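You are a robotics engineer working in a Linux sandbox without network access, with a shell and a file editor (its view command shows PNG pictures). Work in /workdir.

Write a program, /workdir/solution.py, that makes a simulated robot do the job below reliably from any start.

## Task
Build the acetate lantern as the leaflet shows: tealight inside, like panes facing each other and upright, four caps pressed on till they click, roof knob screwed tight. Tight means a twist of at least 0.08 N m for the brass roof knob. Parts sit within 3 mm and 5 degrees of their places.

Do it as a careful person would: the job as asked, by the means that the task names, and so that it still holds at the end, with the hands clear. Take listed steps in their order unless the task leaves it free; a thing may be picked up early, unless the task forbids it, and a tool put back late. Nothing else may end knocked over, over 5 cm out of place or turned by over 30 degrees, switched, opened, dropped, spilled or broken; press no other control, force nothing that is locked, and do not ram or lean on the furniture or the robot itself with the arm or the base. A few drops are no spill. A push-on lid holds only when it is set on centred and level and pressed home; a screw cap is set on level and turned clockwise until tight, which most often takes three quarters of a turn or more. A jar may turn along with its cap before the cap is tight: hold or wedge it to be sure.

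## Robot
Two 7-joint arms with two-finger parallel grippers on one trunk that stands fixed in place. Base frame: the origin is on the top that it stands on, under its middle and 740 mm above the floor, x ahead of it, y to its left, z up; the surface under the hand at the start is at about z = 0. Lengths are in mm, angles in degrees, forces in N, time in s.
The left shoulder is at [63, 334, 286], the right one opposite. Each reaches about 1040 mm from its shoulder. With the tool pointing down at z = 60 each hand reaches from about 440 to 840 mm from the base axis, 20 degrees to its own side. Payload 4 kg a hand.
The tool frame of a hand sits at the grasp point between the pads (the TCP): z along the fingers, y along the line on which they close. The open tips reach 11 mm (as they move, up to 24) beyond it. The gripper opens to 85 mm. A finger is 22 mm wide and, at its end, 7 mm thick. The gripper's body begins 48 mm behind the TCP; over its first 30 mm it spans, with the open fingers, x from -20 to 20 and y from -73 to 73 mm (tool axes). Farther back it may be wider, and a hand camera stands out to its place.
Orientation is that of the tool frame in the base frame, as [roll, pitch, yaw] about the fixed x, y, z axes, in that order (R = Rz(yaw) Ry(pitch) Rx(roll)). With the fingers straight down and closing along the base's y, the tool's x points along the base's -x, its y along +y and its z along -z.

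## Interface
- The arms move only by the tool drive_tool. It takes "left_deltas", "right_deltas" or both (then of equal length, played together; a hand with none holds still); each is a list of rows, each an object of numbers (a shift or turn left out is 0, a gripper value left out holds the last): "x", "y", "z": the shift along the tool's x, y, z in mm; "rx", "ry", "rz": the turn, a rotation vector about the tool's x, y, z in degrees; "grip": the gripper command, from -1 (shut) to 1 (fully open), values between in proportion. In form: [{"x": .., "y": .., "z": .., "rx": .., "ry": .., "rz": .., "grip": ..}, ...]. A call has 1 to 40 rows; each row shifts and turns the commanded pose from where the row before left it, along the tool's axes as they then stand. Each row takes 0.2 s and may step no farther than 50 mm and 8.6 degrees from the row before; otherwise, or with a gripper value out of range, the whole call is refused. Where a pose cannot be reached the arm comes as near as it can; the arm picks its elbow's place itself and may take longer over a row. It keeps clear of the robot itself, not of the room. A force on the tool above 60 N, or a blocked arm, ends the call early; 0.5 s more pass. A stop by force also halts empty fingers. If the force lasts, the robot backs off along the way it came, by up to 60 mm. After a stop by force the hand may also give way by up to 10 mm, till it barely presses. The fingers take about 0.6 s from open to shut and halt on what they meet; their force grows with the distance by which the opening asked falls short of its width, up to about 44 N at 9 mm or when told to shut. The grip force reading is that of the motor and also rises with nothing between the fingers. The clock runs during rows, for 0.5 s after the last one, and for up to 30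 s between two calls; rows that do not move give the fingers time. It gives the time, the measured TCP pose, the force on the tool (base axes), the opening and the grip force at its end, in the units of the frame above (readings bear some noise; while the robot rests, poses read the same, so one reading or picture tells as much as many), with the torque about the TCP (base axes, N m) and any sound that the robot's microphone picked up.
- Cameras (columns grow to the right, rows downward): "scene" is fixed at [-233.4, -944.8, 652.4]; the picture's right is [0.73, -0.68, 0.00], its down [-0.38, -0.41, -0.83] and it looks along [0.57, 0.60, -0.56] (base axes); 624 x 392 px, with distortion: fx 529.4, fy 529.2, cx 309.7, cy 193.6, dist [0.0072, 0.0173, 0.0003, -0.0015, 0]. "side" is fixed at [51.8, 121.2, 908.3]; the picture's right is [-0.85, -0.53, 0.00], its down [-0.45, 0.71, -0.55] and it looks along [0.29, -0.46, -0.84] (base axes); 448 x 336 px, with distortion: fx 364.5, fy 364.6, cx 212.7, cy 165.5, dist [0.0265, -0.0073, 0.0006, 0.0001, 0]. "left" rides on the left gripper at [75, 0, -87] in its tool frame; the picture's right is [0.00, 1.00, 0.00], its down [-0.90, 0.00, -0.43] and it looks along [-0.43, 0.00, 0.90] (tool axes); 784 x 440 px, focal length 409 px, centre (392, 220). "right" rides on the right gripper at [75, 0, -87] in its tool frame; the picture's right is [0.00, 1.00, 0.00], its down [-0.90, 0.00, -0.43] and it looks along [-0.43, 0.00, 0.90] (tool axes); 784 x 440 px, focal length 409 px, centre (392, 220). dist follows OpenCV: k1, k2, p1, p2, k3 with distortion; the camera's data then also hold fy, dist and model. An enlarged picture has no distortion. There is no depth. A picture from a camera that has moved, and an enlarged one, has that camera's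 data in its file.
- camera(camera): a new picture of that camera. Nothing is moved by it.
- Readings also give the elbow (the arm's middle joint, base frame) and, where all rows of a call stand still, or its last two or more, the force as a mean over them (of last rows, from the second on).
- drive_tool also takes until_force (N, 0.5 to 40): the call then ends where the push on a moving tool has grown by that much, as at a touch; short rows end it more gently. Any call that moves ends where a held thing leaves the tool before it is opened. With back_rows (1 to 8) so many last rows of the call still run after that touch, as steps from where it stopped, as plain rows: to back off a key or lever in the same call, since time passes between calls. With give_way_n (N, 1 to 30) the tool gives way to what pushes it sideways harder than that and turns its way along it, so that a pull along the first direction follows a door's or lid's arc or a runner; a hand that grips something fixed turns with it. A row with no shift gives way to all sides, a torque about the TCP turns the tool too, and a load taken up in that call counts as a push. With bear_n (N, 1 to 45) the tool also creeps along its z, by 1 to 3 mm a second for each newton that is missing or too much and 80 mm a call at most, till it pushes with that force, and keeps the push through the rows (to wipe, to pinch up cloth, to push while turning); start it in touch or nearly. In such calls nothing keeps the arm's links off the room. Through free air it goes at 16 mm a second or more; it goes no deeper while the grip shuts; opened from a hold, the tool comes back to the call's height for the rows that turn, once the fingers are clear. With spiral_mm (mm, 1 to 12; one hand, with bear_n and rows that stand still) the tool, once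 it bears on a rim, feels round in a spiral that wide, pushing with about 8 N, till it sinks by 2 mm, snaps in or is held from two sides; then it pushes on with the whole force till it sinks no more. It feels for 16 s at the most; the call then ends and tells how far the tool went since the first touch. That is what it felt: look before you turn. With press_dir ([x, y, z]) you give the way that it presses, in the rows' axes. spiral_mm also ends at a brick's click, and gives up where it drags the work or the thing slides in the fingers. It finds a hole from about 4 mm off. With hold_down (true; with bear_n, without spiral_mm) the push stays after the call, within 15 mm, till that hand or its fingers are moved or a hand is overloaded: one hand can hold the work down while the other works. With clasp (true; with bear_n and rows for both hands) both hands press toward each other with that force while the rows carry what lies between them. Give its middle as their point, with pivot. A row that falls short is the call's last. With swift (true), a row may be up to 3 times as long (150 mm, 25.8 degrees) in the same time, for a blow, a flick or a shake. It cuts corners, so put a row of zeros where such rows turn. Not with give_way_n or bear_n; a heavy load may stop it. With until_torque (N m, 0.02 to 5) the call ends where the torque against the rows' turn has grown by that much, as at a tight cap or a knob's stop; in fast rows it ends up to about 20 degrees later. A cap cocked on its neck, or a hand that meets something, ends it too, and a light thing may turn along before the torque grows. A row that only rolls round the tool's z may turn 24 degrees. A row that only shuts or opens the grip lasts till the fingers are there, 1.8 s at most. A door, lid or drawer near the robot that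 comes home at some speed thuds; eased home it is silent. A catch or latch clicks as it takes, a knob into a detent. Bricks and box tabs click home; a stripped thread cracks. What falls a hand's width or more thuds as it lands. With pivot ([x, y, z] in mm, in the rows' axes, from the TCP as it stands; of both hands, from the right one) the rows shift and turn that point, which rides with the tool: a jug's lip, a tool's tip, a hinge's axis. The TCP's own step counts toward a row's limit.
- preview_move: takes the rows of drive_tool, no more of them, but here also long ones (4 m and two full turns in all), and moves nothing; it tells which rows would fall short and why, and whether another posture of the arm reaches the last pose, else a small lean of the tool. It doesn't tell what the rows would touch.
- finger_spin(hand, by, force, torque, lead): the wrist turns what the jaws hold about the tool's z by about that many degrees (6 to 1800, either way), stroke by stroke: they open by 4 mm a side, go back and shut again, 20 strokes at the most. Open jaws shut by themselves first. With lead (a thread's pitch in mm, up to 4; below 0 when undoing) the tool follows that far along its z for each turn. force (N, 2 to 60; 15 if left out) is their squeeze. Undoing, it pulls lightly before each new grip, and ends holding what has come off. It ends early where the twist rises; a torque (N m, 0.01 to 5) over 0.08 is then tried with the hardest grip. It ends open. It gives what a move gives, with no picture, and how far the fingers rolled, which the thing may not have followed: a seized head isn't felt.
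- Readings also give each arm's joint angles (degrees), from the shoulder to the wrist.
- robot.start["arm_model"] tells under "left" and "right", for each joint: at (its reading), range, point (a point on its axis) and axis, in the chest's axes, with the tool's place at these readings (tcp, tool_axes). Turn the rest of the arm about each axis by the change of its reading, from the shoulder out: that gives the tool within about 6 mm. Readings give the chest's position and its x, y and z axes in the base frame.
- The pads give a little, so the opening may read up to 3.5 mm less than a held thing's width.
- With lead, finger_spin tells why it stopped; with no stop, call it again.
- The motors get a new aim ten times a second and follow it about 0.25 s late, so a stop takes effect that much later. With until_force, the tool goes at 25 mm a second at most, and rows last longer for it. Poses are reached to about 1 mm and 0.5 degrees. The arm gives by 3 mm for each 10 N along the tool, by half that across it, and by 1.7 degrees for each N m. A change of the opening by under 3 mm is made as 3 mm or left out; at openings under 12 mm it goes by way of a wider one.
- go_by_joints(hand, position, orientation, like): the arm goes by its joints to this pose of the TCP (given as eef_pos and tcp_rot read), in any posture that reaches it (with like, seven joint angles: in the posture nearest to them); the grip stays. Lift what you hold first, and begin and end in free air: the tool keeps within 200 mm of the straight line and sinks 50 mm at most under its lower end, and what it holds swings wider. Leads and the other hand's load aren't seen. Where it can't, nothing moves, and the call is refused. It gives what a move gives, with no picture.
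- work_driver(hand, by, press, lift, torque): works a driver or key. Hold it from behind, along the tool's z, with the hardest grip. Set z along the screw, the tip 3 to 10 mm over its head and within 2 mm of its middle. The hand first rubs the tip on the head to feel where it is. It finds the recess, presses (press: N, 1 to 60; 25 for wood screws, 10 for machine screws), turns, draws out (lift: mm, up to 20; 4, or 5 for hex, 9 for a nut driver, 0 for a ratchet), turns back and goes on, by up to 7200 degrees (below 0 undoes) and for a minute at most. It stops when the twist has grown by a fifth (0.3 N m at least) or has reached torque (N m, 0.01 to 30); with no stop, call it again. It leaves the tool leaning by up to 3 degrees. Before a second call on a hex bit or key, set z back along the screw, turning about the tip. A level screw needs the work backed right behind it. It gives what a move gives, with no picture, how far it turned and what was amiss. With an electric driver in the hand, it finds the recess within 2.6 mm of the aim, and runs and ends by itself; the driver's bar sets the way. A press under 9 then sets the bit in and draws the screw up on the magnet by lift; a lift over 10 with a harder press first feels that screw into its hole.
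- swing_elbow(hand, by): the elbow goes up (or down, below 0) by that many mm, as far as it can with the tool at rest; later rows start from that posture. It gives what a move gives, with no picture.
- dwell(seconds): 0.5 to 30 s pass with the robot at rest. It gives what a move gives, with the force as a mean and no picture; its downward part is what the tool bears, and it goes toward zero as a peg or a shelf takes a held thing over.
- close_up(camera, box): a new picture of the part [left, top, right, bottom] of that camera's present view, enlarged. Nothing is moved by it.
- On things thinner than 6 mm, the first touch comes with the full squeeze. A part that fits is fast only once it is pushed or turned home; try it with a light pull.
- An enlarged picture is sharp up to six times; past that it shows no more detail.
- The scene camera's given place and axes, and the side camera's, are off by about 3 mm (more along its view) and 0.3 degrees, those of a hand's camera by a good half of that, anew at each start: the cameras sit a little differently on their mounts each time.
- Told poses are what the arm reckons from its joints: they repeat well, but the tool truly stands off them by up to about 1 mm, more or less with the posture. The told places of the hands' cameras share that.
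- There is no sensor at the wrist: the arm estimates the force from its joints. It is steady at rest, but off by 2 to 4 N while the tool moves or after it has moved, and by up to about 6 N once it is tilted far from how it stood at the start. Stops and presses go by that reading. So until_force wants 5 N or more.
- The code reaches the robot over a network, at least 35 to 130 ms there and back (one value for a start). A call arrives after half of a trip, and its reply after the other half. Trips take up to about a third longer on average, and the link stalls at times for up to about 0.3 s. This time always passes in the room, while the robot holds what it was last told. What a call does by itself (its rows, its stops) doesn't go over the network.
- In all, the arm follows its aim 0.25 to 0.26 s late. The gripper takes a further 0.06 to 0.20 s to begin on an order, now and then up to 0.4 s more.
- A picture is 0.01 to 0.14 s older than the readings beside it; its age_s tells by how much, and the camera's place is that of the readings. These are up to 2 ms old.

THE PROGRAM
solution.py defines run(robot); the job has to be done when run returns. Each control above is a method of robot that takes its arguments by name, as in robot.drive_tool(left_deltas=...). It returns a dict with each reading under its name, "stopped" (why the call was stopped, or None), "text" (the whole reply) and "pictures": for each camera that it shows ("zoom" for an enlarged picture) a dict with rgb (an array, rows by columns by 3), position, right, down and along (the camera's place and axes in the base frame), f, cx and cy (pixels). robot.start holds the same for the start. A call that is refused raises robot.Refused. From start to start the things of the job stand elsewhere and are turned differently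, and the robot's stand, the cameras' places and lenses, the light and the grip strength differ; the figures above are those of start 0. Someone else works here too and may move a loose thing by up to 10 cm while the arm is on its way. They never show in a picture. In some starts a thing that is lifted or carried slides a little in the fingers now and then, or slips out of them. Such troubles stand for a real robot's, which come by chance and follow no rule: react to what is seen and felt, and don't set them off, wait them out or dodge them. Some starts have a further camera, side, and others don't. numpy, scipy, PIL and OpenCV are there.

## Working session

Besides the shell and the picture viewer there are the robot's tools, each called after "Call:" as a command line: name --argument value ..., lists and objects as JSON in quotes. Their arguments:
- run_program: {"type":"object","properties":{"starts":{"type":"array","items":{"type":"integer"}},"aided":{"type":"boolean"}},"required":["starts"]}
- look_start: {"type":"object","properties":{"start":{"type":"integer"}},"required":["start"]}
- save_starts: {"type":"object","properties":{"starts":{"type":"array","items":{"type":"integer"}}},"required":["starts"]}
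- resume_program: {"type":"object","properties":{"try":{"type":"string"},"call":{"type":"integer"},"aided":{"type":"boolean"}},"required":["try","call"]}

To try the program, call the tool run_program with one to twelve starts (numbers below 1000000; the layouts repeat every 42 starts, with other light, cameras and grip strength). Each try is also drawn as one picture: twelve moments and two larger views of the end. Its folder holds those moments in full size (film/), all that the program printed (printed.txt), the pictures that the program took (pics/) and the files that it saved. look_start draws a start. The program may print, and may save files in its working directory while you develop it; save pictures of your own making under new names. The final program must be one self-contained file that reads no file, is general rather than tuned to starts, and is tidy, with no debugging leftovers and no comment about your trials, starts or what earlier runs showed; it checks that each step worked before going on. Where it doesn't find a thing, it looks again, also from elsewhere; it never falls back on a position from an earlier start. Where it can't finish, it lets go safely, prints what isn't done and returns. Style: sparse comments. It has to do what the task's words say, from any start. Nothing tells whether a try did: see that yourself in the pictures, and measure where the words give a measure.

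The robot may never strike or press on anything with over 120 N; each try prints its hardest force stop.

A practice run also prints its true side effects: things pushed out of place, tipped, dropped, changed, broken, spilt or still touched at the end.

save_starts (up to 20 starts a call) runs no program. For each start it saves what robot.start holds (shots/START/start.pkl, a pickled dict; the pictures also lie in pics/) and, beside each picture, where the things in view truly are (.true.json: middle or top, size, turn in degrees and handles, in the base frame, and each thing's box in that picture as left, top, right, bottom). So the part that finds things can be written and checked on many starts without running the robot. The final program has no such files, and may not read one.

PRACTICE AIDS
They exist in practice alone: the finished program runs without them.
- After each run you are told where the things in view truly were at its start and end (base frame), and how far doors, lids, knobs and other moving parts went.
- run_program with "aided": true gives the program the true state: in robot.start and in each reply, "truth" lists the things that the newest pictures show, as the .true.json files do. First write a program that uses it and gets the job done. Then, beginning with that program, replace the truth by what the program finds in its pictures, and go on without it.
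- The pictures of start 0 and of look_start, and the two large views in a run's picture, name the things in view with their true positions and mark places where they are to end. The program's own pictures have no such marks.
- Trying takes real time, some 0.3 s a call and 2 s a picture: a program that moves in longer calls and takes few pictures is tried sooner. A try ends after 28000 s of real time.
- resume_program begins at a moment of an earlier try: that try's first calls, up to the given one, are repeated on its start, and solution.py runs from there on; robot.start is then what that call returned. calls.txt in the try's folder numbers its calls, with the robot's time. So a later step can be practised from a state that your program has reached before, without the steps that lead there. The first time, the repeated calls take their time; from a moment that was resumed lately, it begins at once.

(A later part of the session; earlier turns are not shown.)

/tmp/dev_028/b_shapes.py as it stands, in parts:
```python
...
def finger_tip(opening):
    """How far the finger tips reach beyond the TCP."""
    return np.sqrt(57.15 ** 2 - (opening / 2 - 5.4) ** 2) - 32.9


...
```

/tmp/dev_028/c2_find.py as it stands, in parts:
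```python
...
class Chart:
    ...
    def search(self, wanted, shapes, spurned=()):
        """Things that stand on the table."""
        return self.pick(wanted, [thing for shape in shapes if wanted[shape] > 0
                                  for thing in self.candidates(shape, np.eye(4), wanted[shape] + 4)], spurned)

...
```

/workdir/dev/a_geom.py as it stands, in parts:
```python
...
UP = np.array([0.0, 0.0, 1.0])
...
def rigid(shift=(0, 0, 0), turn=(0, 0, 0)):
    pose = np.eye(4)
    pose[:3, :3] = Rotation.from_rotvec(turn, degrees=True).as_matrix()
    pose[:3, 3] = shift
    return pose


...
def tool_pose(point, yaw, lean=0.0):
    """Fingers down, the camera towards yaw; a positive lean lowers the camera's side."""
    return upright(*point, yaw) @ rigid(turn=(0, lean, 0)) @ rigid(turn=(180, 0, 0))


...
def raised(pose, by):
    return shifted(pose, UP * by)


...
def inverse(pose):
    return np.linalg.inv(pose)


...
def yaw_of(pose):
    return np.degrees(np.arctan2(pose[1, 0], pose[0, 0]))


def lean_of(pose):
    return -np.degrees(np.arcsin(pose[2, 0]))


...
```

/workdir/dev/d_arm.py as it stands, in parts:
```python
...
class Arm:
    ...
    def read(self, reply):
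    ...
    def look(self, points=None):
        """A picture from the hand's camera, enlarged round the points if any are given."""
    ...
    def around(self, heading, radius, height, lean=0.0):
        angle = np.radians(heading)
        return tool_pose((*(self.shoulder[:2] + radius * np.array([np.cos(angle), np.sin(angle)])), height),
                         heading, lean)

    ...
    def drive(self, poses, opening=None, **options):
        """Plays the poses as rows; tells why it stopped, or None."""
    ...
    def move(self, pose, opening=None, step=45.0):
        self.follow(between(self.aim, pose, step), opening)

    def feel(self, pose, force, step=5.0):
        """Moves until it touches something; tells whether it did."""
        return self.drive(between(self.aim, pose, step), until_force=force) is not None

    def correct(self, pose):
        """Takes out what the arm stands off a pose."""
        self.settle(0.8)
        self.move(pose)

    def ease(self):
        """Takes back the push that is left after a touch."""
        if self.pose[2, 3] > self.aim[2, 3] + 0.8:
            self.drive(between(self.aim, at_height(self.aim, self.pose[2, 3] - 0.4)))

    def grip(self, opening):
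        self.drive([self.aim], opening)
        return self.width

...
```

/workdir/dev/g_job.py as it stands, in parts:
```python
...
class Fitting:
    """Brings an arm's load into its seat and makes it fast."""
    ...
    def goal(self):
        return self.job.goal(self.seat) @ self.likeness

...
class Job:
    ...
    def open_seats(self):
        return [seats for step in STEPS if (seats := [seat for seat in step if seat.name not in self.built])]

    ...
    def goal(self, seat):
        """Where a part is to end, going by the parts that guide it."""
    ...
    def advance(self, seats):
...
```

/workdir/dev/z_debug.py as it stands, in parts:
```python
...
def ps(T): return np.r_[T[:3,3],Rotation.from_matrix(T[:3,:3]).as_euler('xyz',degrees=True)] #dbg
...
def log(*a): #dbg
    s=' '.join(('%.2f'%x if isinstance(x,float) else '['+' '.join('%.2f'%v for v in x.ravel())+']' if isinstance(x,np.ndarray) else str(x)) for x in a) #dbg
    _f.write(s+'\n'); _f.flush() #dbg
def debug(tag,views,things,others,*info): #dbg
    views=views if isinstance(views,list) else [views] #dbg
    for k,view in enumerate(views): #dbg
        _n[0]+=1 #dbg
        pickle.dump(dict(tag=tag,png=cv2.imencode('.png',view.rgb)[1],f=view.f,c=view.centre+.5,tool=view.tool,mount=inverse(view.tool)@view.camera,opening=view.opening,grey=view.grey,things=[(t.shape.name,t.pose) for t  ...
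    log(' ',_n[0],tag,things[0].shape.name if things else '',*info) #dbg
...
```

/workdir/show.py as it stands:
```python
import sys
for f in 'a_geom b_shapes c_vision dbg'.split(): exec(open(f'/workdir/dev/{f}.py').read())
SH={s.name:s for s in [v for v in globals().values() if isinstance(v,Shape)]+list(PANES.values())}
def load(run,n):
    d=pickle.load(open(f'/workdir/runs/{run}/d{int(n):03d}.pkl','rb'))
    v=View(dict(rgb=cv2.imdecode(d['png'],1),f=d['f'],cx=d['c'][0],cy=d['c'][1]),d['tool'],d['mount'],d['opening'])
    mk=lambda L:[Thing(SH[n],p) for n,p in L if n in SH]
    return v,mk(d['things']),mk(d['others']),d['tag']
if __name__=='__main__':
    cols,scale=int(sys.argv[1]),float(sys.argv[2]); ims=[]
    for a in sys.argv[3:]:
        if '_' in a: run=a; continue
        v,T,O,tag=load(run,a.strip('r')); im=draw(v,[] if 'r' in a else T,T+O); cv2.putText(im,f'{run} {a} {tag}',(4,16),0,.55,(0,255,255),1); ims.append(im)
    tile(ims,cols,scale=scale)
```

```bash
cd /workdir; for s in 0 3 4 5 7 9 15 16 23 30; do echo "=========== $s"; grep -v cand runs/031_start$s/log.txt | awk '/== cap/{f=1} /== roof|TROUBLE/{f=0} f' | python3 -c "
import sys,re
out=[];L=sys.stdin.read().split('\n')
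def v(l): return list(map(float,re.search(r'\[(.*?)\]',l).group(1).split()))
cur='';n=0
for l in L:
    if l.startswith('== cap'):
        if cur: print(cur[:330])
        cur=' '.join(l.split()[1:5])+':'
    elif ' take cap' in l: cur+=' tz%.1f'%v(l)[2]
    elif ' load cap' in l: cur+=' | L%.1f'%v(l)[2]
    elif l.startswith('lower') and 'True' in l: cur+=' T(%.1f %.1f %.1f)'%tuple(v(l)[:3])
    elif l.startswith('press'): cur+=' P%s(%.1f %.1f %.1f)'%(l.split()[2][0],*v(l)[:3])
print(cur[:330])
"; done
```

```text
=========== 0
cap 2 right 15: tz-1.4 | L-1.7 T(0.0 -0.2 1.2) PT(0.5 0.0 -2.3)
cap 4 right 8: tz-1.0 | L-1.4 T(1.1 -0.6 8.4) | L-0.1 T(0.1 0.1 1.4) PT(4.2 -0.3 -2.4)
cap 3 right 8: tz-1.1 | L-1.4 T(1.0 0.4 2.8) PT(3.5 0.5 -1.4)
cap 3 right 0: tz0.0
cap 3 right 15: tz8.6
cap 3 right 0: tz8.5
cap 3 left 30: tz8.5
cap right 30 50.20: tz15.4
cap 3 right 15: tz-0.2
=========== 3
cap 4 left -8: tz-1.0 | L-1.7 T(0.6 1.4 7.4) | L-1.9 T(-0.5 0.6 0.1) PT(-0.2 1.4 -3.0)
cap 1 left 8: tz-1.3 | L-1.5 T(0.9 -0.5 1.4) PT(2.0 -0.8 -2.7)
cap 2 right 0: tz-1.1
cap 3 left 0: tz-0.9 | L-3.0 T(0.0 -0.3 0.8) PT(0.6 -0.4 -2.8)
cap 2 right 0: tz7.8
cap right 0 17.80: tz-0.0
cap 2 right 0: tz8.5
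cap 2 right 0: tz-1.2 | L-1.9 T(1.5 0.6 2.2) PT(2.6 0.7 -1.2)
=========== 4
cap 3 left -15: tz-1.2 | L-3.9 T(-0.7 -0.2 -0.9) PF(0.1 -1.4 -4.7) PF(-1.0 -3.4 -4.7) PF(-3.0 -6.9 -4.3) | L3.7 T(-1.0 -2.7 5.8) PF(-1.8 -5.4 -1.4) PF(-2.0 -5.7 -1.4) PF(-4.0 -9.2 -2.1) | L0.4 T(-0.4 -1.9 -1.1) PF(-1.1 -2.9 -0.9) PF(-1.8 -4.8 -0.9) PF(-3.4 -8.5 -0.6) | L-0.0 T(-1.6 -2.5 -0.7) PF(-2.1 -3.9 -1.1) PF(-3.1 -5.9 -0.9
=========== 5
cap 4 left 15: tz-1.3 | L-1.6 T(0.1 0.0 1.9) PT(0.7 0.2 -2.0)
cap 3 left -8: tz-0.9 | L-1.5 T(0.0 0.5 1.0) PT(3.4 0.4 -2.4)
cap 1 right 8: tz-1.3 | L-2.2 T(0.6 -0.1 8.2) | L-0.0 T(0.5 0.1 1.7) PT(3.9 0.5 -2.1)
cap 2 left 0: tz-0.9 | L-2.0 T(1.0 0.0 2.4) PT(1.8 0.3 -1.0)
=========== 7
cap 1 left 15: tz-1.7 | L-2.1 T(-0.1 0.2 7.9) | L-2.5 T(0.2 0.6 5.8) | L-1.3 T(1.0 0.2 6.9) | L-1.3 T(-0.9 0.6 7.2) | L-1.1 T(-0.6 1.9 7.3) | L-2.4 T(-0.6 0.9 6.0) | L-1.2 T(0.1 1.1 7.0) | L-1.3 T(-0.9 1.2 0.2) PT(-3.1 3.5 -3.6)
cap 2 right 22: tz-0.1 | L-2.1 T(-0.2 0.3 7.4) | L-1.3 T(0.0 0.1 7.0) | L-1.4 T(0.4 0.1 7.0) | L-1.3 T(-1.0 0.0 6.9) | L-1.5 T(-0.2 0.7 7.1) | L-1.3 T(0.2 -1.1 7.0) | L-1.4 T(1.0 -0.0 6.8) | L-1.6 T(-1.6 0.2 7.0) | L-1.4 T(0.6 0.6 7.1) | L-1.4 T(-1.3 -0.2 6.8) | L-1.5 T(0.7 -0.6 7.0) | L-1.3 T(-1.5 0.7 7.0)
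cap 4 right 8: tz-1.4 | L-1.5 T(1.1 0.4 7.3) | L-1.8 T(0.5 -0.4 6.4) | L-2.0 T(1.6 -0.7 6.3) | L-2.1 T(0.2 -0.3 -0.3) PT(4.3 -0.2 -5.0)
cap 3 right 8: tz-1.6 | L-2.9 T(0.7 -0.4 6.3) | L-2.5 T(0.6 0.5 6.0) | L-2.3 T(2.0 0.4 6.0) | L-2.5 T(-0.3 -0.1 5.9) | L-2.5 T(0.9 0.6 5.8) PF(5.2 0.4 -3.9) PF(11.3 -0.0 -6.0) PF(21.9 0.5 -7.3) | L-7.2 PF(12.5 -0.4 -13.4) PF(22.1 -0.3 -14.0) PF(30.3 0.1 -16.2) | L0.0 PF(16.2 0.1 -13.8) PF(23.8 0.3 -14.4) PF(33.3 1.2 -16.5) | L0.
=========== 9
cap 1 right 0: tz-0.7 | L-1.6 T(1.1 -0.4 1.1) PT(4.4 -0.3 -1.9)
cap 4 left 0: tz-0.9 | L-3.2 T(0.2 -0.3 0.4) PT(3.8 -0.2 -2.7)
cap 3 left 0: tz-1.0 | L-1.6 T(1.2 0.5 0.4) PT(5.1 0.1 -2.3)
cap 2 left 0: tz-0.9 | L-1.9 T(0.8 -0.1 1.0) PT(3.3 -1.0 -2.2)
=========== 15
cap 2 left 15: tz-1.5 | L-1.2 T(0.5 0.8 7.4) | L-1.4 T(0.3 -0.2 7.0) | L-1.4 T(1.5 0.6 7.1) | L-1.2 T(-0.1 0.3 0.5) PF(0.3 0.7 -2.2) PF(0.1 0.8 -2.2) PF(0.5 1.0 -1.9) | L0.0 T(0.4 0.7 5.1) PF(3.4 1.1 -2.5) PF(3.6 1.4 -2.6) PF(4.0 1.8 -2.8) | L-6.9 PF(1.8 0.7 -9.4) PF(1.7 0.2 -9.6) PF(2.3 0.3 -9.6) | L-1.1 PF(1.0 0.2 -10.6) PF(0.
=========== 16
cap 4 left -8: tz-1.2 | L-4.5 T(0.5 -0.3 0.3) PF(3.8 -0.8 -4.2) PF(8.9 -1.4 -3.7) PF(15.3 -3.1 -4.2) | L1.9 T(3.6 -0.9 4.3) PF(8.4 -1.1 -2.3) PF(10.4 -1.1 -2.1) PF(19.0 -1.7 -3.0) | L-5.8 PF(9.6 -0.4 -8.3) PF(18.8 -1.0 -9.7) PF(19.0 -1.0 -9.5) | L-0.4 PF(9.3 -0.3 -8.6) PF(18.4 -1.0 -9.8) PF(18.4 -1.2 -9.8) | L-0.1 PF(9.0 -0.5 -8
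=========== 23
cap 4 left 8: tz-1.2 | L-1.8 T(0.6 -0.7 1.2) PT(1.7 -0.8 -2.5)
cap 3 left -8: tz-0.8 | L-1.7 T(-0.8 -0.1 1.1) PT(-1.8 -0.6 -2.8)
cap 2 left 8: tz-1.2 | L-1.8 T(0.7 -0.4 1.9) PT(3.5 0.2 -1.8)
cap 1 left 30: tz-1.0 | L-1.1 T(0.7 -0.1 3.7) PT(1.4 -0.0 -0.0)
cap 1 left 15: tz8.5
cap 1 left 15: tz8.6
cap 1 left 15: tz8.3
=========== 30
cap 3 right 22: tz-1.4 | L-2.1 T(0.1 0.4 1.8) PT(1.1 -0.3 -2.2)
cap 1 right 15: tz-1.2 | L-2.1 T(0.9 -0.1 8.2) | L-0.1 T(0.4 0.0 1.6) PT(0.6 0.4 -3.3)
cap 2 right 8: tz-1.1 | L-1.9 T(0.5 -0.3 7.3) | L-1.2 T(1.1 -0.2 7.3) | L-1.2 T(1.2 0.3 7.3) | L-1.3 T(-0.2 0.1 0.3) PT(1.8 0.3 -3.7)
cap 4 right 30: tz0.1 | L-1.0 T(-0.2 0.2 2.0) PT(0.0 0.3 -1.9)
```

```bash
cd /workdir; for s in 15 16; do grep -n "load cap\|^state\|== cap" runs/031_start$s/log.txt | awk '/== cap/{f=1} f' | head -8 | cut -c1-100; grep -B1 "== cap" runs/031_start$s/log.txt | head -1; done; cat > callat.sh <<'EOF'
# usage: callat.sh run pattern  -> the call numbers at which the states before matching lines were saved
grep -v cand runs/$1/log.txt | awk -v p="$2" '/^state/{t=$2} $0~p{print t, $0}' | cut -c1-60 | while read t rest; do echo "$(awk -v t=$t '($2-t)^2<0.003{n=$1} END{print n}' runs/$1/calls.txt) t=$t $rest"; done
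EOF
sh callat.sh 031_start16 "== cap"; sh callat.sh 031_start15 "== cap"; sh callat.sh 031_start4 "== cap"
```

```text
234:== cap 2 left 15 8.70 [0.00 0.00 1.00] t 562.20
240:  113 load cap 0.98 [-1.30 -0.08 -1.20 -0.00 0.02 -0.00] [0.98] t 594.20
245:  115 load cap 0.94 [-0.41 -0.01 -1.39 0.00 -0.01 0.00] [0.67 0.94 0.33 0.35 0.33] t 599.50
250:  117 load cap 0.92 [0.02 0.02 -1.39 -0.00 -0.02 0.00] [0.71 0.92 0.28 0.32 0.24] t 604.60
255:  119 load cap 0.86 [0.07 -0.01 -1.24 0.00 0.00 0.00] [0.67 0.86 0.16 0.30 0.26] t 609.90
264:  121 load cap 0.56 [-2.62 0.06 0.03 -0.00 -0.01 -0.00] [0.56 0.35 0.31 0.25 0.27] t 625.40
274:  123 load cap 0.40 [-0.40 0.05 -6.89 -0.00 0.02 0.00] [0.26 0.40 0.37 0.36 0.25] t 640.80
283:  125 load cap 0.31 [0.41 -0.21 -1.09 -0.00 -0.02 0.00] [0.28 0.31 0.26 0.17 0.14] t 656.90
state 562.20
225:== cap 4 left -8 7.50 [0.00 0.00 1.00] t 561.40
231:  109 load cap 0.88 [-0.68 -0.03 -4.45 -0.00 -0.06 -0.00] [0.61 0.87 0.85 0.88 0.21] t 592.10
241:  111 load cap 0.77 [-1.72 -0.04 1.85 0.00 -0.10 -0.00] [0.77 0.15 0.18 0.17 0.37] t 609.80
252:  113 load cap 0.86 [-4.67 0.07 -5.75 -0.00 0.17 0.00] [0.47 0.86 0.13 0.27 0.48] t 627.90
263:  115 load cap 0.94 [-0.19 0.01 -0.37 -0.00 0.03 -0.00] [0.94] t 644.90
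274:  117 load cap 0.94 [-0.06 0.02 -0.11 -0.00 0.01 -0.00] [0.94] t 663.80
285:  119 load cap 0.92 [0.04 -0.07 0.07 -0.01 -0.01 0.00] [0.92] t 682.00
296:  121 load cap 0.92 [-0.03 0.07 -0.06 0.00 0.01 0.00] [0.92] t 700.90
state 561.40
348 t=561.40 == cap 4 left -8 7.50 [0.00 0.00 1.00] t 561.40
354 t=562.20 == cap 2 left 15 8.70 [0.00 0.00 1.00] t 562.20
340 t=561.90 == cap 3 left -15 8.50 [0.00 0.00 1.00] t 561.90
```

```bash
cd /workdir; python3 show.py 3 0.6 031_start16 108 109 r111 031_start15 113 119 r121 031_start4 107 r109 r111
```

```text
(no output)
```

View /tmp/m.png

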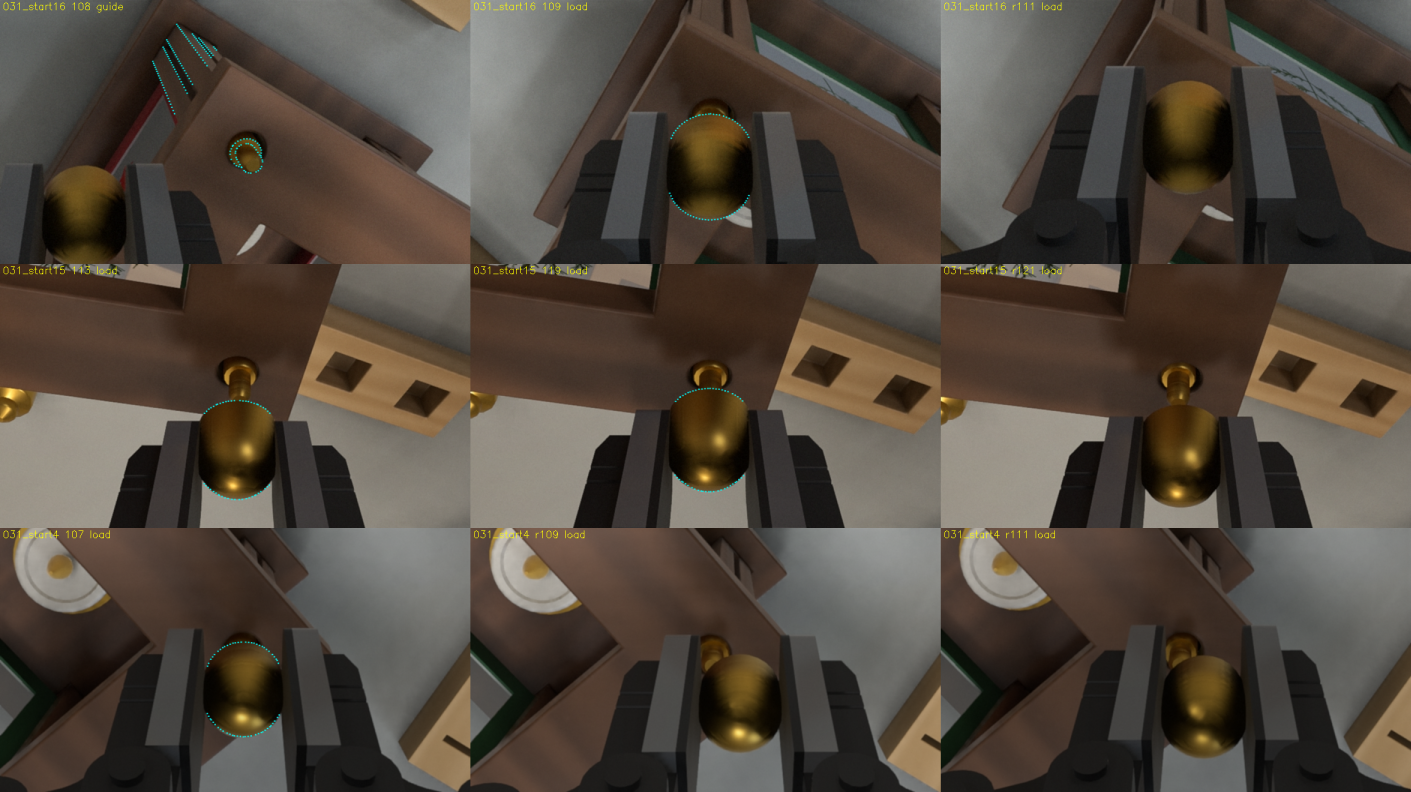

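```bash
cd /workdir; cat > resume.txt <<'EOF'
031_start16
def home(self):
    arm=self.arm
    if self.height>self.seat.play: return False
    arm.ease(); part=arm.load; arm.load=None; goal=self.goal
    arm.grip(29); arm.move(raised(arm.aim,30)); arm.grip(0)
    lean=lean_of(arm.aim); yaw=yaw_of(arm.aim)
    def tool(h): return tool_pose(goal[:3,3]+UP*(17+h),yaw,lean)@rigid((0,0,-finger_tip(0)))
    arm.move(tool(10)); arm.correct(tool(10))
    log('touch',arm.feel(tool(-4),6,1.3), ps(inverse(tool(0))@arm.pose),arm.force, 'aim',ps(inverse(tool(0))@arm.aim))
    base=arm.aim
    for k in range(1,12):
        arm.drive([raised(base,-1.5*k)]*2)
        log(k,ps(inverse(tool(0))@arm.pose),arm.force,arm.clicked)
        if arm.force[2]>32: break
    arm.move(raised(base,20)); debug('after',arm.look(around(part.corners,20)),[],[])
    raise SystemExit
Fitting.is_home=home
try: job.advance(job.open_seats()[0])
except SystemExit: pass
EOF
```

```text
(no output)
```

Call:
resume_program --try "031_start16" --call 348

```text
start 16: the program ran to its end; ended at 616 s after 39 calls; force stops 0; side effects: none; picture: runs/032_start16/film.png
truly, at the start (base frame, mm): lantern base middle [296.0, -8.0, 17.0], turned -81.0 degrees; lantern post middle [262.0, 154.0, 72.0], turned -101.0 degrees; lantern post middle [307.0, 146.0, 72.0], turned -101.0 degrees; lantern post middle [352.0, 137.0, 72.0], turned -101.0 degrees; lantern post middle [398.0, 129.0, 72.0], turned -101.0 degrees; battery tealight middle [130.0, -25.0, 18.0], turned 163.0 degrees; green lantern pane middle [384.0, -162.0, 55.0], turned -82.0 degrees; green lantern pane middle [289.0, -176.0, 55.0], turned -82.0 degrees; red lantern pane middle [337.0, -169.0, 55.0], turned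 -82.0 degrees; red lantern pane middle [432.0, -156.0, 55.0], turned -82.0 degrees; lantern top frame middle [460.0, 5.0, 5.0], turned -87.0 degrees; copper lantern roof middle [144.0, 104.0, 31.0], turned -23.0 degrees; gold post cap middle [177.0, -261.0, 9.0], turned -16.0 degrees; gold post cap middle [374.0, -275.0, 9.0], turned -115.0 degrees; gold post cap middle [185.0, -124.0, 9.0], turned 139.0 degrees; gold post cap middle [80.0, -145.0, 9.0], turned 75.0 degrees
truly, at the end (base frame, mm): lantern base middle [296.0, -8.0, 17.0], turned -81.0 degrees; lantern post middle [336.0, 47.0, 80.0], turned -81.0 degrees; lantern post middle [241.0, 33.0, 80.0], turned 9.0 degrees; lantern post middle [351.0, -48.0, 80.0], turned -171.0 degrees; lantern post middle [256.0, -63.0, 80.0], turned -171.0 degrees; battery tealight middle [296.0, -8.0, 44.0], turned -148.0 degrees; green lantern pane middle [289.0, 40.0, 76.0], turned -172.0 degrees; green lantern pane middle [303.0, -55.0, 76.0], turned 8.0 degrees; red lantern pane middle [248.0, -16.0, 76.0], turned -81.0 degrees; red lantern pane middle [344.0, -1.0, 76.0], turned -81.0 degrees; lantern top frame middle [296.0, -8.0, 133.0], turned -172.0 degrees; copper lantern roof middle [144.0, 104.0, 31.0], turned -23.0 degrees; gold post cap middle [177.0, -261.0, 9.0], turned -16.0 degrees; gold post cap middle [351.0, -48.0, 147.0], turned -107.0 degrees; gold post cap middle [185.0, -124.0, 9.0], turned 139.0 degrees; gold post cap middle [80.0, -145.0, 9.0], turned 75.0 degrees
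```

```bash
cd /workdir; cut -c1-170 runs/032_start16/log.txt | tail -22
```

```text
  3 guide post 0.93 [0.51 -0.08 0.00 -0.01 -0.10 -0.84]
lower 17.40 False [0.31 -0.11 17.80 -0.10 -0.20 0.15] [-1.10 -0.10 0.10]
  4 load cap 0.90 [-0.94 -0.03 -3.55 -0.01 -0.02 0.00] [0.59 0.90 0.90 0.90 0.21] t 590.00
  5 near post 1.00 [-0.03 -0.29 -0.00 0.00 -0.00 -0.05]
sight [-0.84 0.03 14.45 -0.11 -0.22 0.19]
lower 11.40 False [0.33 0.37 11.55 -0.11 -0.22 0.19] [-0.50 -0.80 1.10]
lower 3.40 False [-0.14 -0.13 3.85 0.09 -0.02 -0.08] [-0.90 -2.30 0.90]
lower -6 True [0.30 0.12 0.45 0.09 -0.22 -0.08] [-0.30 -0.50 0.80]
touch True [0.36 0.16 -2.41 0.10 0.21 0.00] [1.30 -1.00 1.20] aim [0.41 -0.05 -2.40 0.00 0.00 -0.00]
1 [0.55 0.20 -2.18 0.10 0.31 0.00] [1.30 -1.80 2.90] False
2 [0.68 0.19 -2.06 0.10 0.41 0.00] [0.60 -1.80 5.30] False
3 [0.69 0.47 -1.96 0.10 0.51 0.00] [0.90 -1.10 7.00] False
4 [1.81 0.21 -1.90 0.10 0.41 0.00] [-0.60 -0.90 10.30] False
5 [2.29 0.22 -1.73 0.10 0.51 0.00] [0.00 -0.50 12.10] False
HEARD heard: snap t 609.00
6 [2.38 0.13 -0.91 0.10 0.51 0.00] [-1.40 -0.70 13.50] True
7 [2.10 0.30 -0.85 0.10 0.71 0.00] [-1.50 -0.90 14.90] True
8 [2.81 0.50 -0.65 0.10 0.81 0.00] [-1.40 -0.80 18.30] True
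9 [3.37 0.44 -0.57 0.10 0.91 0.00] [-1.30 -0.70 19.60] True
10 [3.85 0.10 -0.20 0.10 1.11 0.00] [-1.70 0.30 22.30] True
11 [4.18 0.49 -0.15 0.20 1.21 0.00] [-1.20 0.60 23.70] True
  6 after 
```

```bash
cd /workdir; grep -v cand runs/031_start7/log.txt | awk '/== cap 2/{f=1} /== cap 4/{f=0} f' | grep -v "^lower.*False\|sight" | cut -c1-120 | awk 'NR<14 || NR>38' | head -40; N=$(grep -v cand runs/031_start7/log.txt | awk '/== cap 2/{f=1} f&&/ guide /{print $1; exit}'); python3 show.py 3 0.6 031_start7 $N $((N+1)) $((N+2)) r$((N+3)) $((N+7)) $((N+8))
```

```text
== cap 2 right 22 10.90 [0.00 0.00 1.00] t 539.60
  127 take cap 0.72 0.96 [-0.13 0.95 -0.11 0.00 -0.00 -0.00] [1.00 1.00 0.77 0.76 0.69]
grip 16.80 err [0.27 -0.35 -0.30 -0.00 -0.10 -0.00] [-0.60 -0.40 0.40] t 660.30
  128 lantern base 0.74 [-0.03 0.47 -0.69 0.00 -0.00 -0.18]
  129 guide post 0.90 [-0.27 -1.02 -0.00 0.03 -0.01 0.16]
  130 load cap 0.98 [-2.84 -0.02 -2.10 0.00 -0.04 -0.00] [0.98] t 669.80
  131 near post 0.74 [-0.32 -0.70 -0.00 0.00 -0.00 0.00]
lower 3.40 True [-0.24 0.33 7.37 0.19 0.06 0.13] [-0.50 0.40 1.60]
  132 load cap 0.94 [-0.36 -0.02 -1.32 0.00 -0.06 -0.00] [0.63 0.94 0.32 0.28 0.32] t 674.80
  133 near post 0.00 [-0.00 -0.00 -0.00 0.00 0.00 -0.00]
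lower 3.40 True [0.00 0.12 6.97 0.19 -0.10 0.13] [0.80 0.20 -0.60]
  134 load cap 0.89 [0.01 -0.03 -1.45 0.00 -0.05 -0.00] [0.62 0.89 0.28 0.29 0.26] t 680.10
  135 near post 0.00 [-0.00 -0.00 -0.00 0.00 0.00 -0.00]
  152 load cap 0.92 [0.08 -0.02 -1.34 0.00 -0.04 -0.00] [0.62 0.92 0.32 0.36 0.31] t 727.30
  153 near post 0.00 [0.00 0.00 0.00 -0.00 0.00 -0.00]
lower 3.40 True [-1.54 0.69 6.99 -0.07 0.18 -0.26] [-1.20 -0.70 1.80]
TROUBLE the cap does not go in
state 731.10
   lantern [303.44 -340.87 0.14 -0.00 0.00 88.49] 0.95
   lantern [303.44 -340.87 0.14 -0.00 0.00 88.49] 0.95
   lantern [254.30 -450.35 0.14 -0.00 0.00 39.06] 0.15
   lantern [245.46 -436.54 0.14 -0.00 0.00 128.25] 0.18
STOCK missing [] []
state 765.60
  154 lantern base 0.72 [0.99 2.06 -0.06 0.00 -0.00 -0.41]
  155 guide post 0.99 [-0.34 -0.30 -0.00 0.04 0.00 -0.21]
  156 load cap 0.97 [-0.17 0.03 -0.55 -0.00 -0.05 -0.00] [0.97] t 789.90
  157 near post 1.00 [-0.09 0.16 -0.00 -0.00 -0.00 -0.00]
lower 3.40 True [0.12 0.43 7.31 0.21 0.13 -0.08] [1.00 1.30 1.30]
  158 load cap 0.94 [0.03 -0.02 -1.09 0.00 -0.01 0.00] [0.79 0.94 0.17 0.25 0.32] t 795.70
  159 near post 1.00 [0.12 0.03 0.00 -0.00 0.00 0.00]
lower 3.40 True [-0.57 0.96 7.11 -0.34 0.12 -0.05] [-0.50 0.60 1.80]
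  160 load cap 0.92 [0.04 0.02 -1.25 -0.00 -0.01 -0.00] [0.73 0.92 0.17 0.27 0.25] t 800.60
  161 near post 0.92 [0.14 -0.14 0.00 0.00 0.00 0.00]
lower 3.40 True [0.38 0.28 7.11 0.02 -0.18 -0.10] [0.20 -1.60 0.80]
  162 load cap 0.92 [0.07 -0.02 -1.26 -0.00 0.00 0.00] [0.60 0.92 0.22 0.31 0.35] t 805.60
  163 near post 0.00 [-0.00 0.00 0.00 -0.00 0.00 0.00]
lower 3.40 True [-0.69 -0.37 7.54 0.02 -0.18 -0.10] [0.40 -1.40 1.00]
  164 load cap 0.91 [-0.29 0.00 -1.01 0.00 -0.05 -0.00] [0.82 0.91 0.30 0.24 0.36] t 810.60
  165 near post 0.92 [-0.10 0.20 0.00 -0.00 -0.00 0.00]
```

View /tmp/m.png

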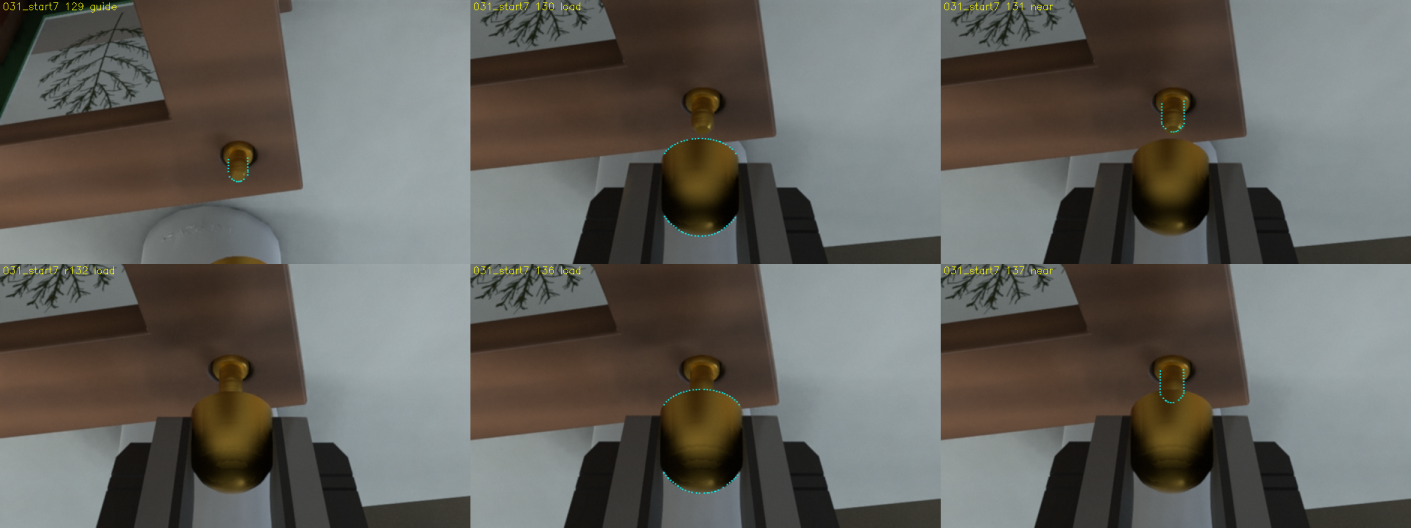

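```bash
cd /workdir; grep -v cand runs/031_start6/log.txt | grep -B6 -m1 TROUBLE | cut -c1-150; echo; grep -v cand runs/031_start17/log.txt | grep -B8 -A22 -m1 SLIP | cut -c1-200; echo;  grep -v cand runs/031_start3/log.txt | grep -B4 -A6 "SLIP\|SHORT" | cut -c1-230; echo; grep -h "check" runs/031_*/log.txt | grep -v "cap\|knob\|roof\|frame" | awk '{ $1=""; print}' | sort | awk '{k=$2 $3 ~ /pane/ ? "pane" : $2; print}' | python3 -c "
import sys,re,numpy as np,collections
D=collections.defaultdict(list)
for l in sys.stdin:
    m=re.match(r' check (.*?) ([\d.]+) ([\d.\-]+) \[(.*?)\]',l); D[m.group(1)].append([float(m.group(2)),float(m.group(3)),*map(float,m.group(4).split())])
for k,v in D.items(): v=np.array(v); print(k,len(v),'min',v.min(0),'max',v.max(0))
"; grep -h "detour\|^elbow" runs/031_*/log.txt | cut -c1-100 | head -30
```

```text
  123 near post 0.91 [0.25 -0.04 0.00 0.00 0.00 0.00]
sight [0.96 0.94 0.05 0.32 0.26 -0.09]
  125 lantern base 0.79 [-0.13 -0.39 -0.06 -0.00 -0.00 -0.22]
  127 check top frame 0.96 0.93 [0.43 1.10 -0.53] [0.96 0.91 0.42]
state 653.60
== cap 2 left 15 8.20 [0.00 0.00 1.00] t 475.30
TROUBLE no way round the shoulder

  32 lantern base 0.94 [0.34 -0.29 -0.09 -0.00 0.00 -0.16]
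  34 check post 0.90 0.94 [0.26 -0.16 0.30] [0.90 0.60 0.57]
state 246.00
== post 2 right 30 14.20 [0.00 0.00 1.00] t 246.00
  35 take post 0.96 0.86 [-0.03 0.02 -0.47 -0.00 0.00 0.51] [1.22]
grip 18.10 err [-0.60 0.10 -0.46 -0.24 -0.10 0.10] [-1.20 -0.40 -0.60] t 259.30
  36 lantern base 0.96 [0.17 0.33 -0.17 -0.00 0.00 -0.31]
STOP stopped in row 4 (right hand): the held thing left the tool; the commanded pose is now the measured one
SLIP post [173.06 -379.24 49.64] t 268.10 width 0.00
TROUBLE the post slipped out of the right hand
state 268.10
   lantern [238.85 -400.47 -0.60 -0.00 0.00 28.33] 0.88
   lantern [238.81 -400.46 -0.60 -0.00 0.00 28.30] 0.88
   lantern [308.15 -361.98 -0.60 -0.00 0.00 29.27] 0.30
STOCK missing [] []
state 305.60
== post 2 right 30 14.50 [0.00 0.00 1.00] t 305.60
  37 take post 0.19 0.01 [3.27 6.90 0.12 0.00 -0.00 -1.84] [0.19 0.19]
TROUBLE the post is not where it was
state 329.30
MISS left [0.64 -2.90 2.09 0.14 -0.10 -0.09] [10.80 -17.30 -31.20 103.10 -16.10 71.10 19.90]
   lantern [239.02 -400.41 -0.60 -0.00 0.00 28.33] 0.88
   lantern [239.02 -400.41 -0.60 -0.00 0.00 28.34] 0.88
   lantern [307.48 -363.22 -0.60 -0.00 0.00 28.35] 0.31
STOCK missing [] []
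state 370.40
== post 2 right 30 13.70 [0.00 0.00 1.00] t 370.40
  38 take post 0.13 0.02 [-6.20 -0.70 0.33 -0.00 -0.00 -2.47] [0.14 0.14]
TROUBLE the post is not where it was
state 390.20
   lantern [238.92 -400.49 -0.60 -0.00 0.00 28.30] 0.87

  126 take cap 0.99 0.93 [0.01 0.39 -1.08 -0.00 0.00 0.00] [1.27]
grip 16.80 err [-0.23 0.09 0.37 0.20 0.20 0.20] [1.70 1.30 0.40] t 672.40
HEARD heard: thud t 676.00
STOP stopped in row 9 (right hand): the held thing left the tool; the commanded pose is now the measured one
SLIP cap [411.97 -69.38 177.80] t 676.00 width 0.00
TROUBLE the cap slipped out of the right hand
state 676.00
   lantern [177.25 53.22 -0.69 0.19 -0.20 0.98] 0.94
   lantern [177.25 53.22 -0.69 0.19 -0.20 0.98] 0.94
   lantern [80.11 53.07 -0.69 0.20 -0.20 -0.45] 0.36
   lantern [175.40 150.21 -0.67 0.20 -0.19 1.03] 0.33
--
== cap right 0 17.80 [0.00 0.00 1.00] t 792.50
  138 take cap 0.94 0.94 [0.89 -0.01 -0.04 -0.00 -0.00 -0.00] [1.17 1.15 1.15 1.15 0.85]
grip 16.30 err [0.34 0.29 0.34 -0.10 0.00 0.27] [-1.30 1.00 0.80] t 815.90
stage [36.50 199.97 5.98 -0.21 30.00 0.12] 30
SHORT ["right hand out of reach, approached as far as the arm can: row 23 (row 23: the arm would meet the robot's body; short by 9.0 mm and 1.0 degrees)"] [99.40 61.90 -44.20 68.40 75.80 115.10 -144.80]
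STOP out of reach
TROUBLE the right arm did not get there: out of reach
state 828.20
MISS right [-0.76 2.30 -2.46 0.06 0.20 0.09] [-13.70 -19.60 29.60 104.50 16.40 71.40 -18.70]
   lantern [177.18 53.26 -0.80 0.19 -0.20 0.88] 0.93
   lantern [177.19 53.26 -0.80 0.19 -0.20 0.88] 0.93

green pane 22 min [ 0.89  0.87 -2.7  -0.8  -0.86] max [1.   0.93 2.31 0.72 0.93]
post 47 min [ 0.86  0.75 -0.55 -0.91 -0.46] max [0.97 0.94 0.67 0.83 0.89]
red pane 22 min [ 0.83  0.62 -2.64 -0.71 -1.29] max [1.   0.81 1.7  0.93 0.94]
tealight 12 min [ 0.93  0.77 -0.59 -0.93 -1.67] max [ 0.98  0.88  0.75  0.85 -0.2 ]
elbow -147.70 [-78.20 16.50 -147.60 102.90 12.40 69.60 -10.70]
elbow -47.40 [11.20 7.60 -47.40 117.90 9.40 87.10 5.00]
detour 13 2.41
detour 41 4.53
```

```bash
cd /workdir; ls; wc -l dev/*.py; cat mk.sh
```

```text
callat.sh
dev
mk.sh
mont.py
pics
plot_layouts.py
resume.txt
runs
shots
show.py
solution.py
start0
truth_tab.py
   101 dev/a_geom.py
   230 dev/b_shapes.py
    28 dev/base0.py
    33 dev/base1.py
   205 dev/c2_find.py
   152 dev/c_vision.py
   201 dev/d_arm.py
    21 dev/dbg.py
    39 dev/dims.py
   229 dev/f_plan.py
   596 dev/g_job.py
    10 dev/sim.py
    26 dev/t0.py
    14 dev/t1.py
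    17 dev/t10.py
    24 dev/t11.py
    35 dev/t12.py
    22 dev/t13.py
    18 dev/t14.py
    30 dev/t15.py
     4 dev/t16.py
     8 dev/t2.py
    15 dev/t3.py
     8 dev/t4.py
    17 dev/t5.py
     9 dev/t6.py
    11 dev/t7.py
    30 dev/t8.py
    15 dev/t9.py
    16 dev/x_test.py
    18 dev/y_stub.py
    44 dev/z_debug.py
  2226 total
cd /workdir; cat dev/a_geom.py dev/b_shapes.py dev/c_vision.py $(ls dev/c2_*.py 2>/dev/null) dev/d_arm.py dev/f_plan.py dev/g_job.py dev/z_debug.py "$@" > solution.py; cd /tmp && python3 -c "exec(open('/workdir/solution.py').read())"
```

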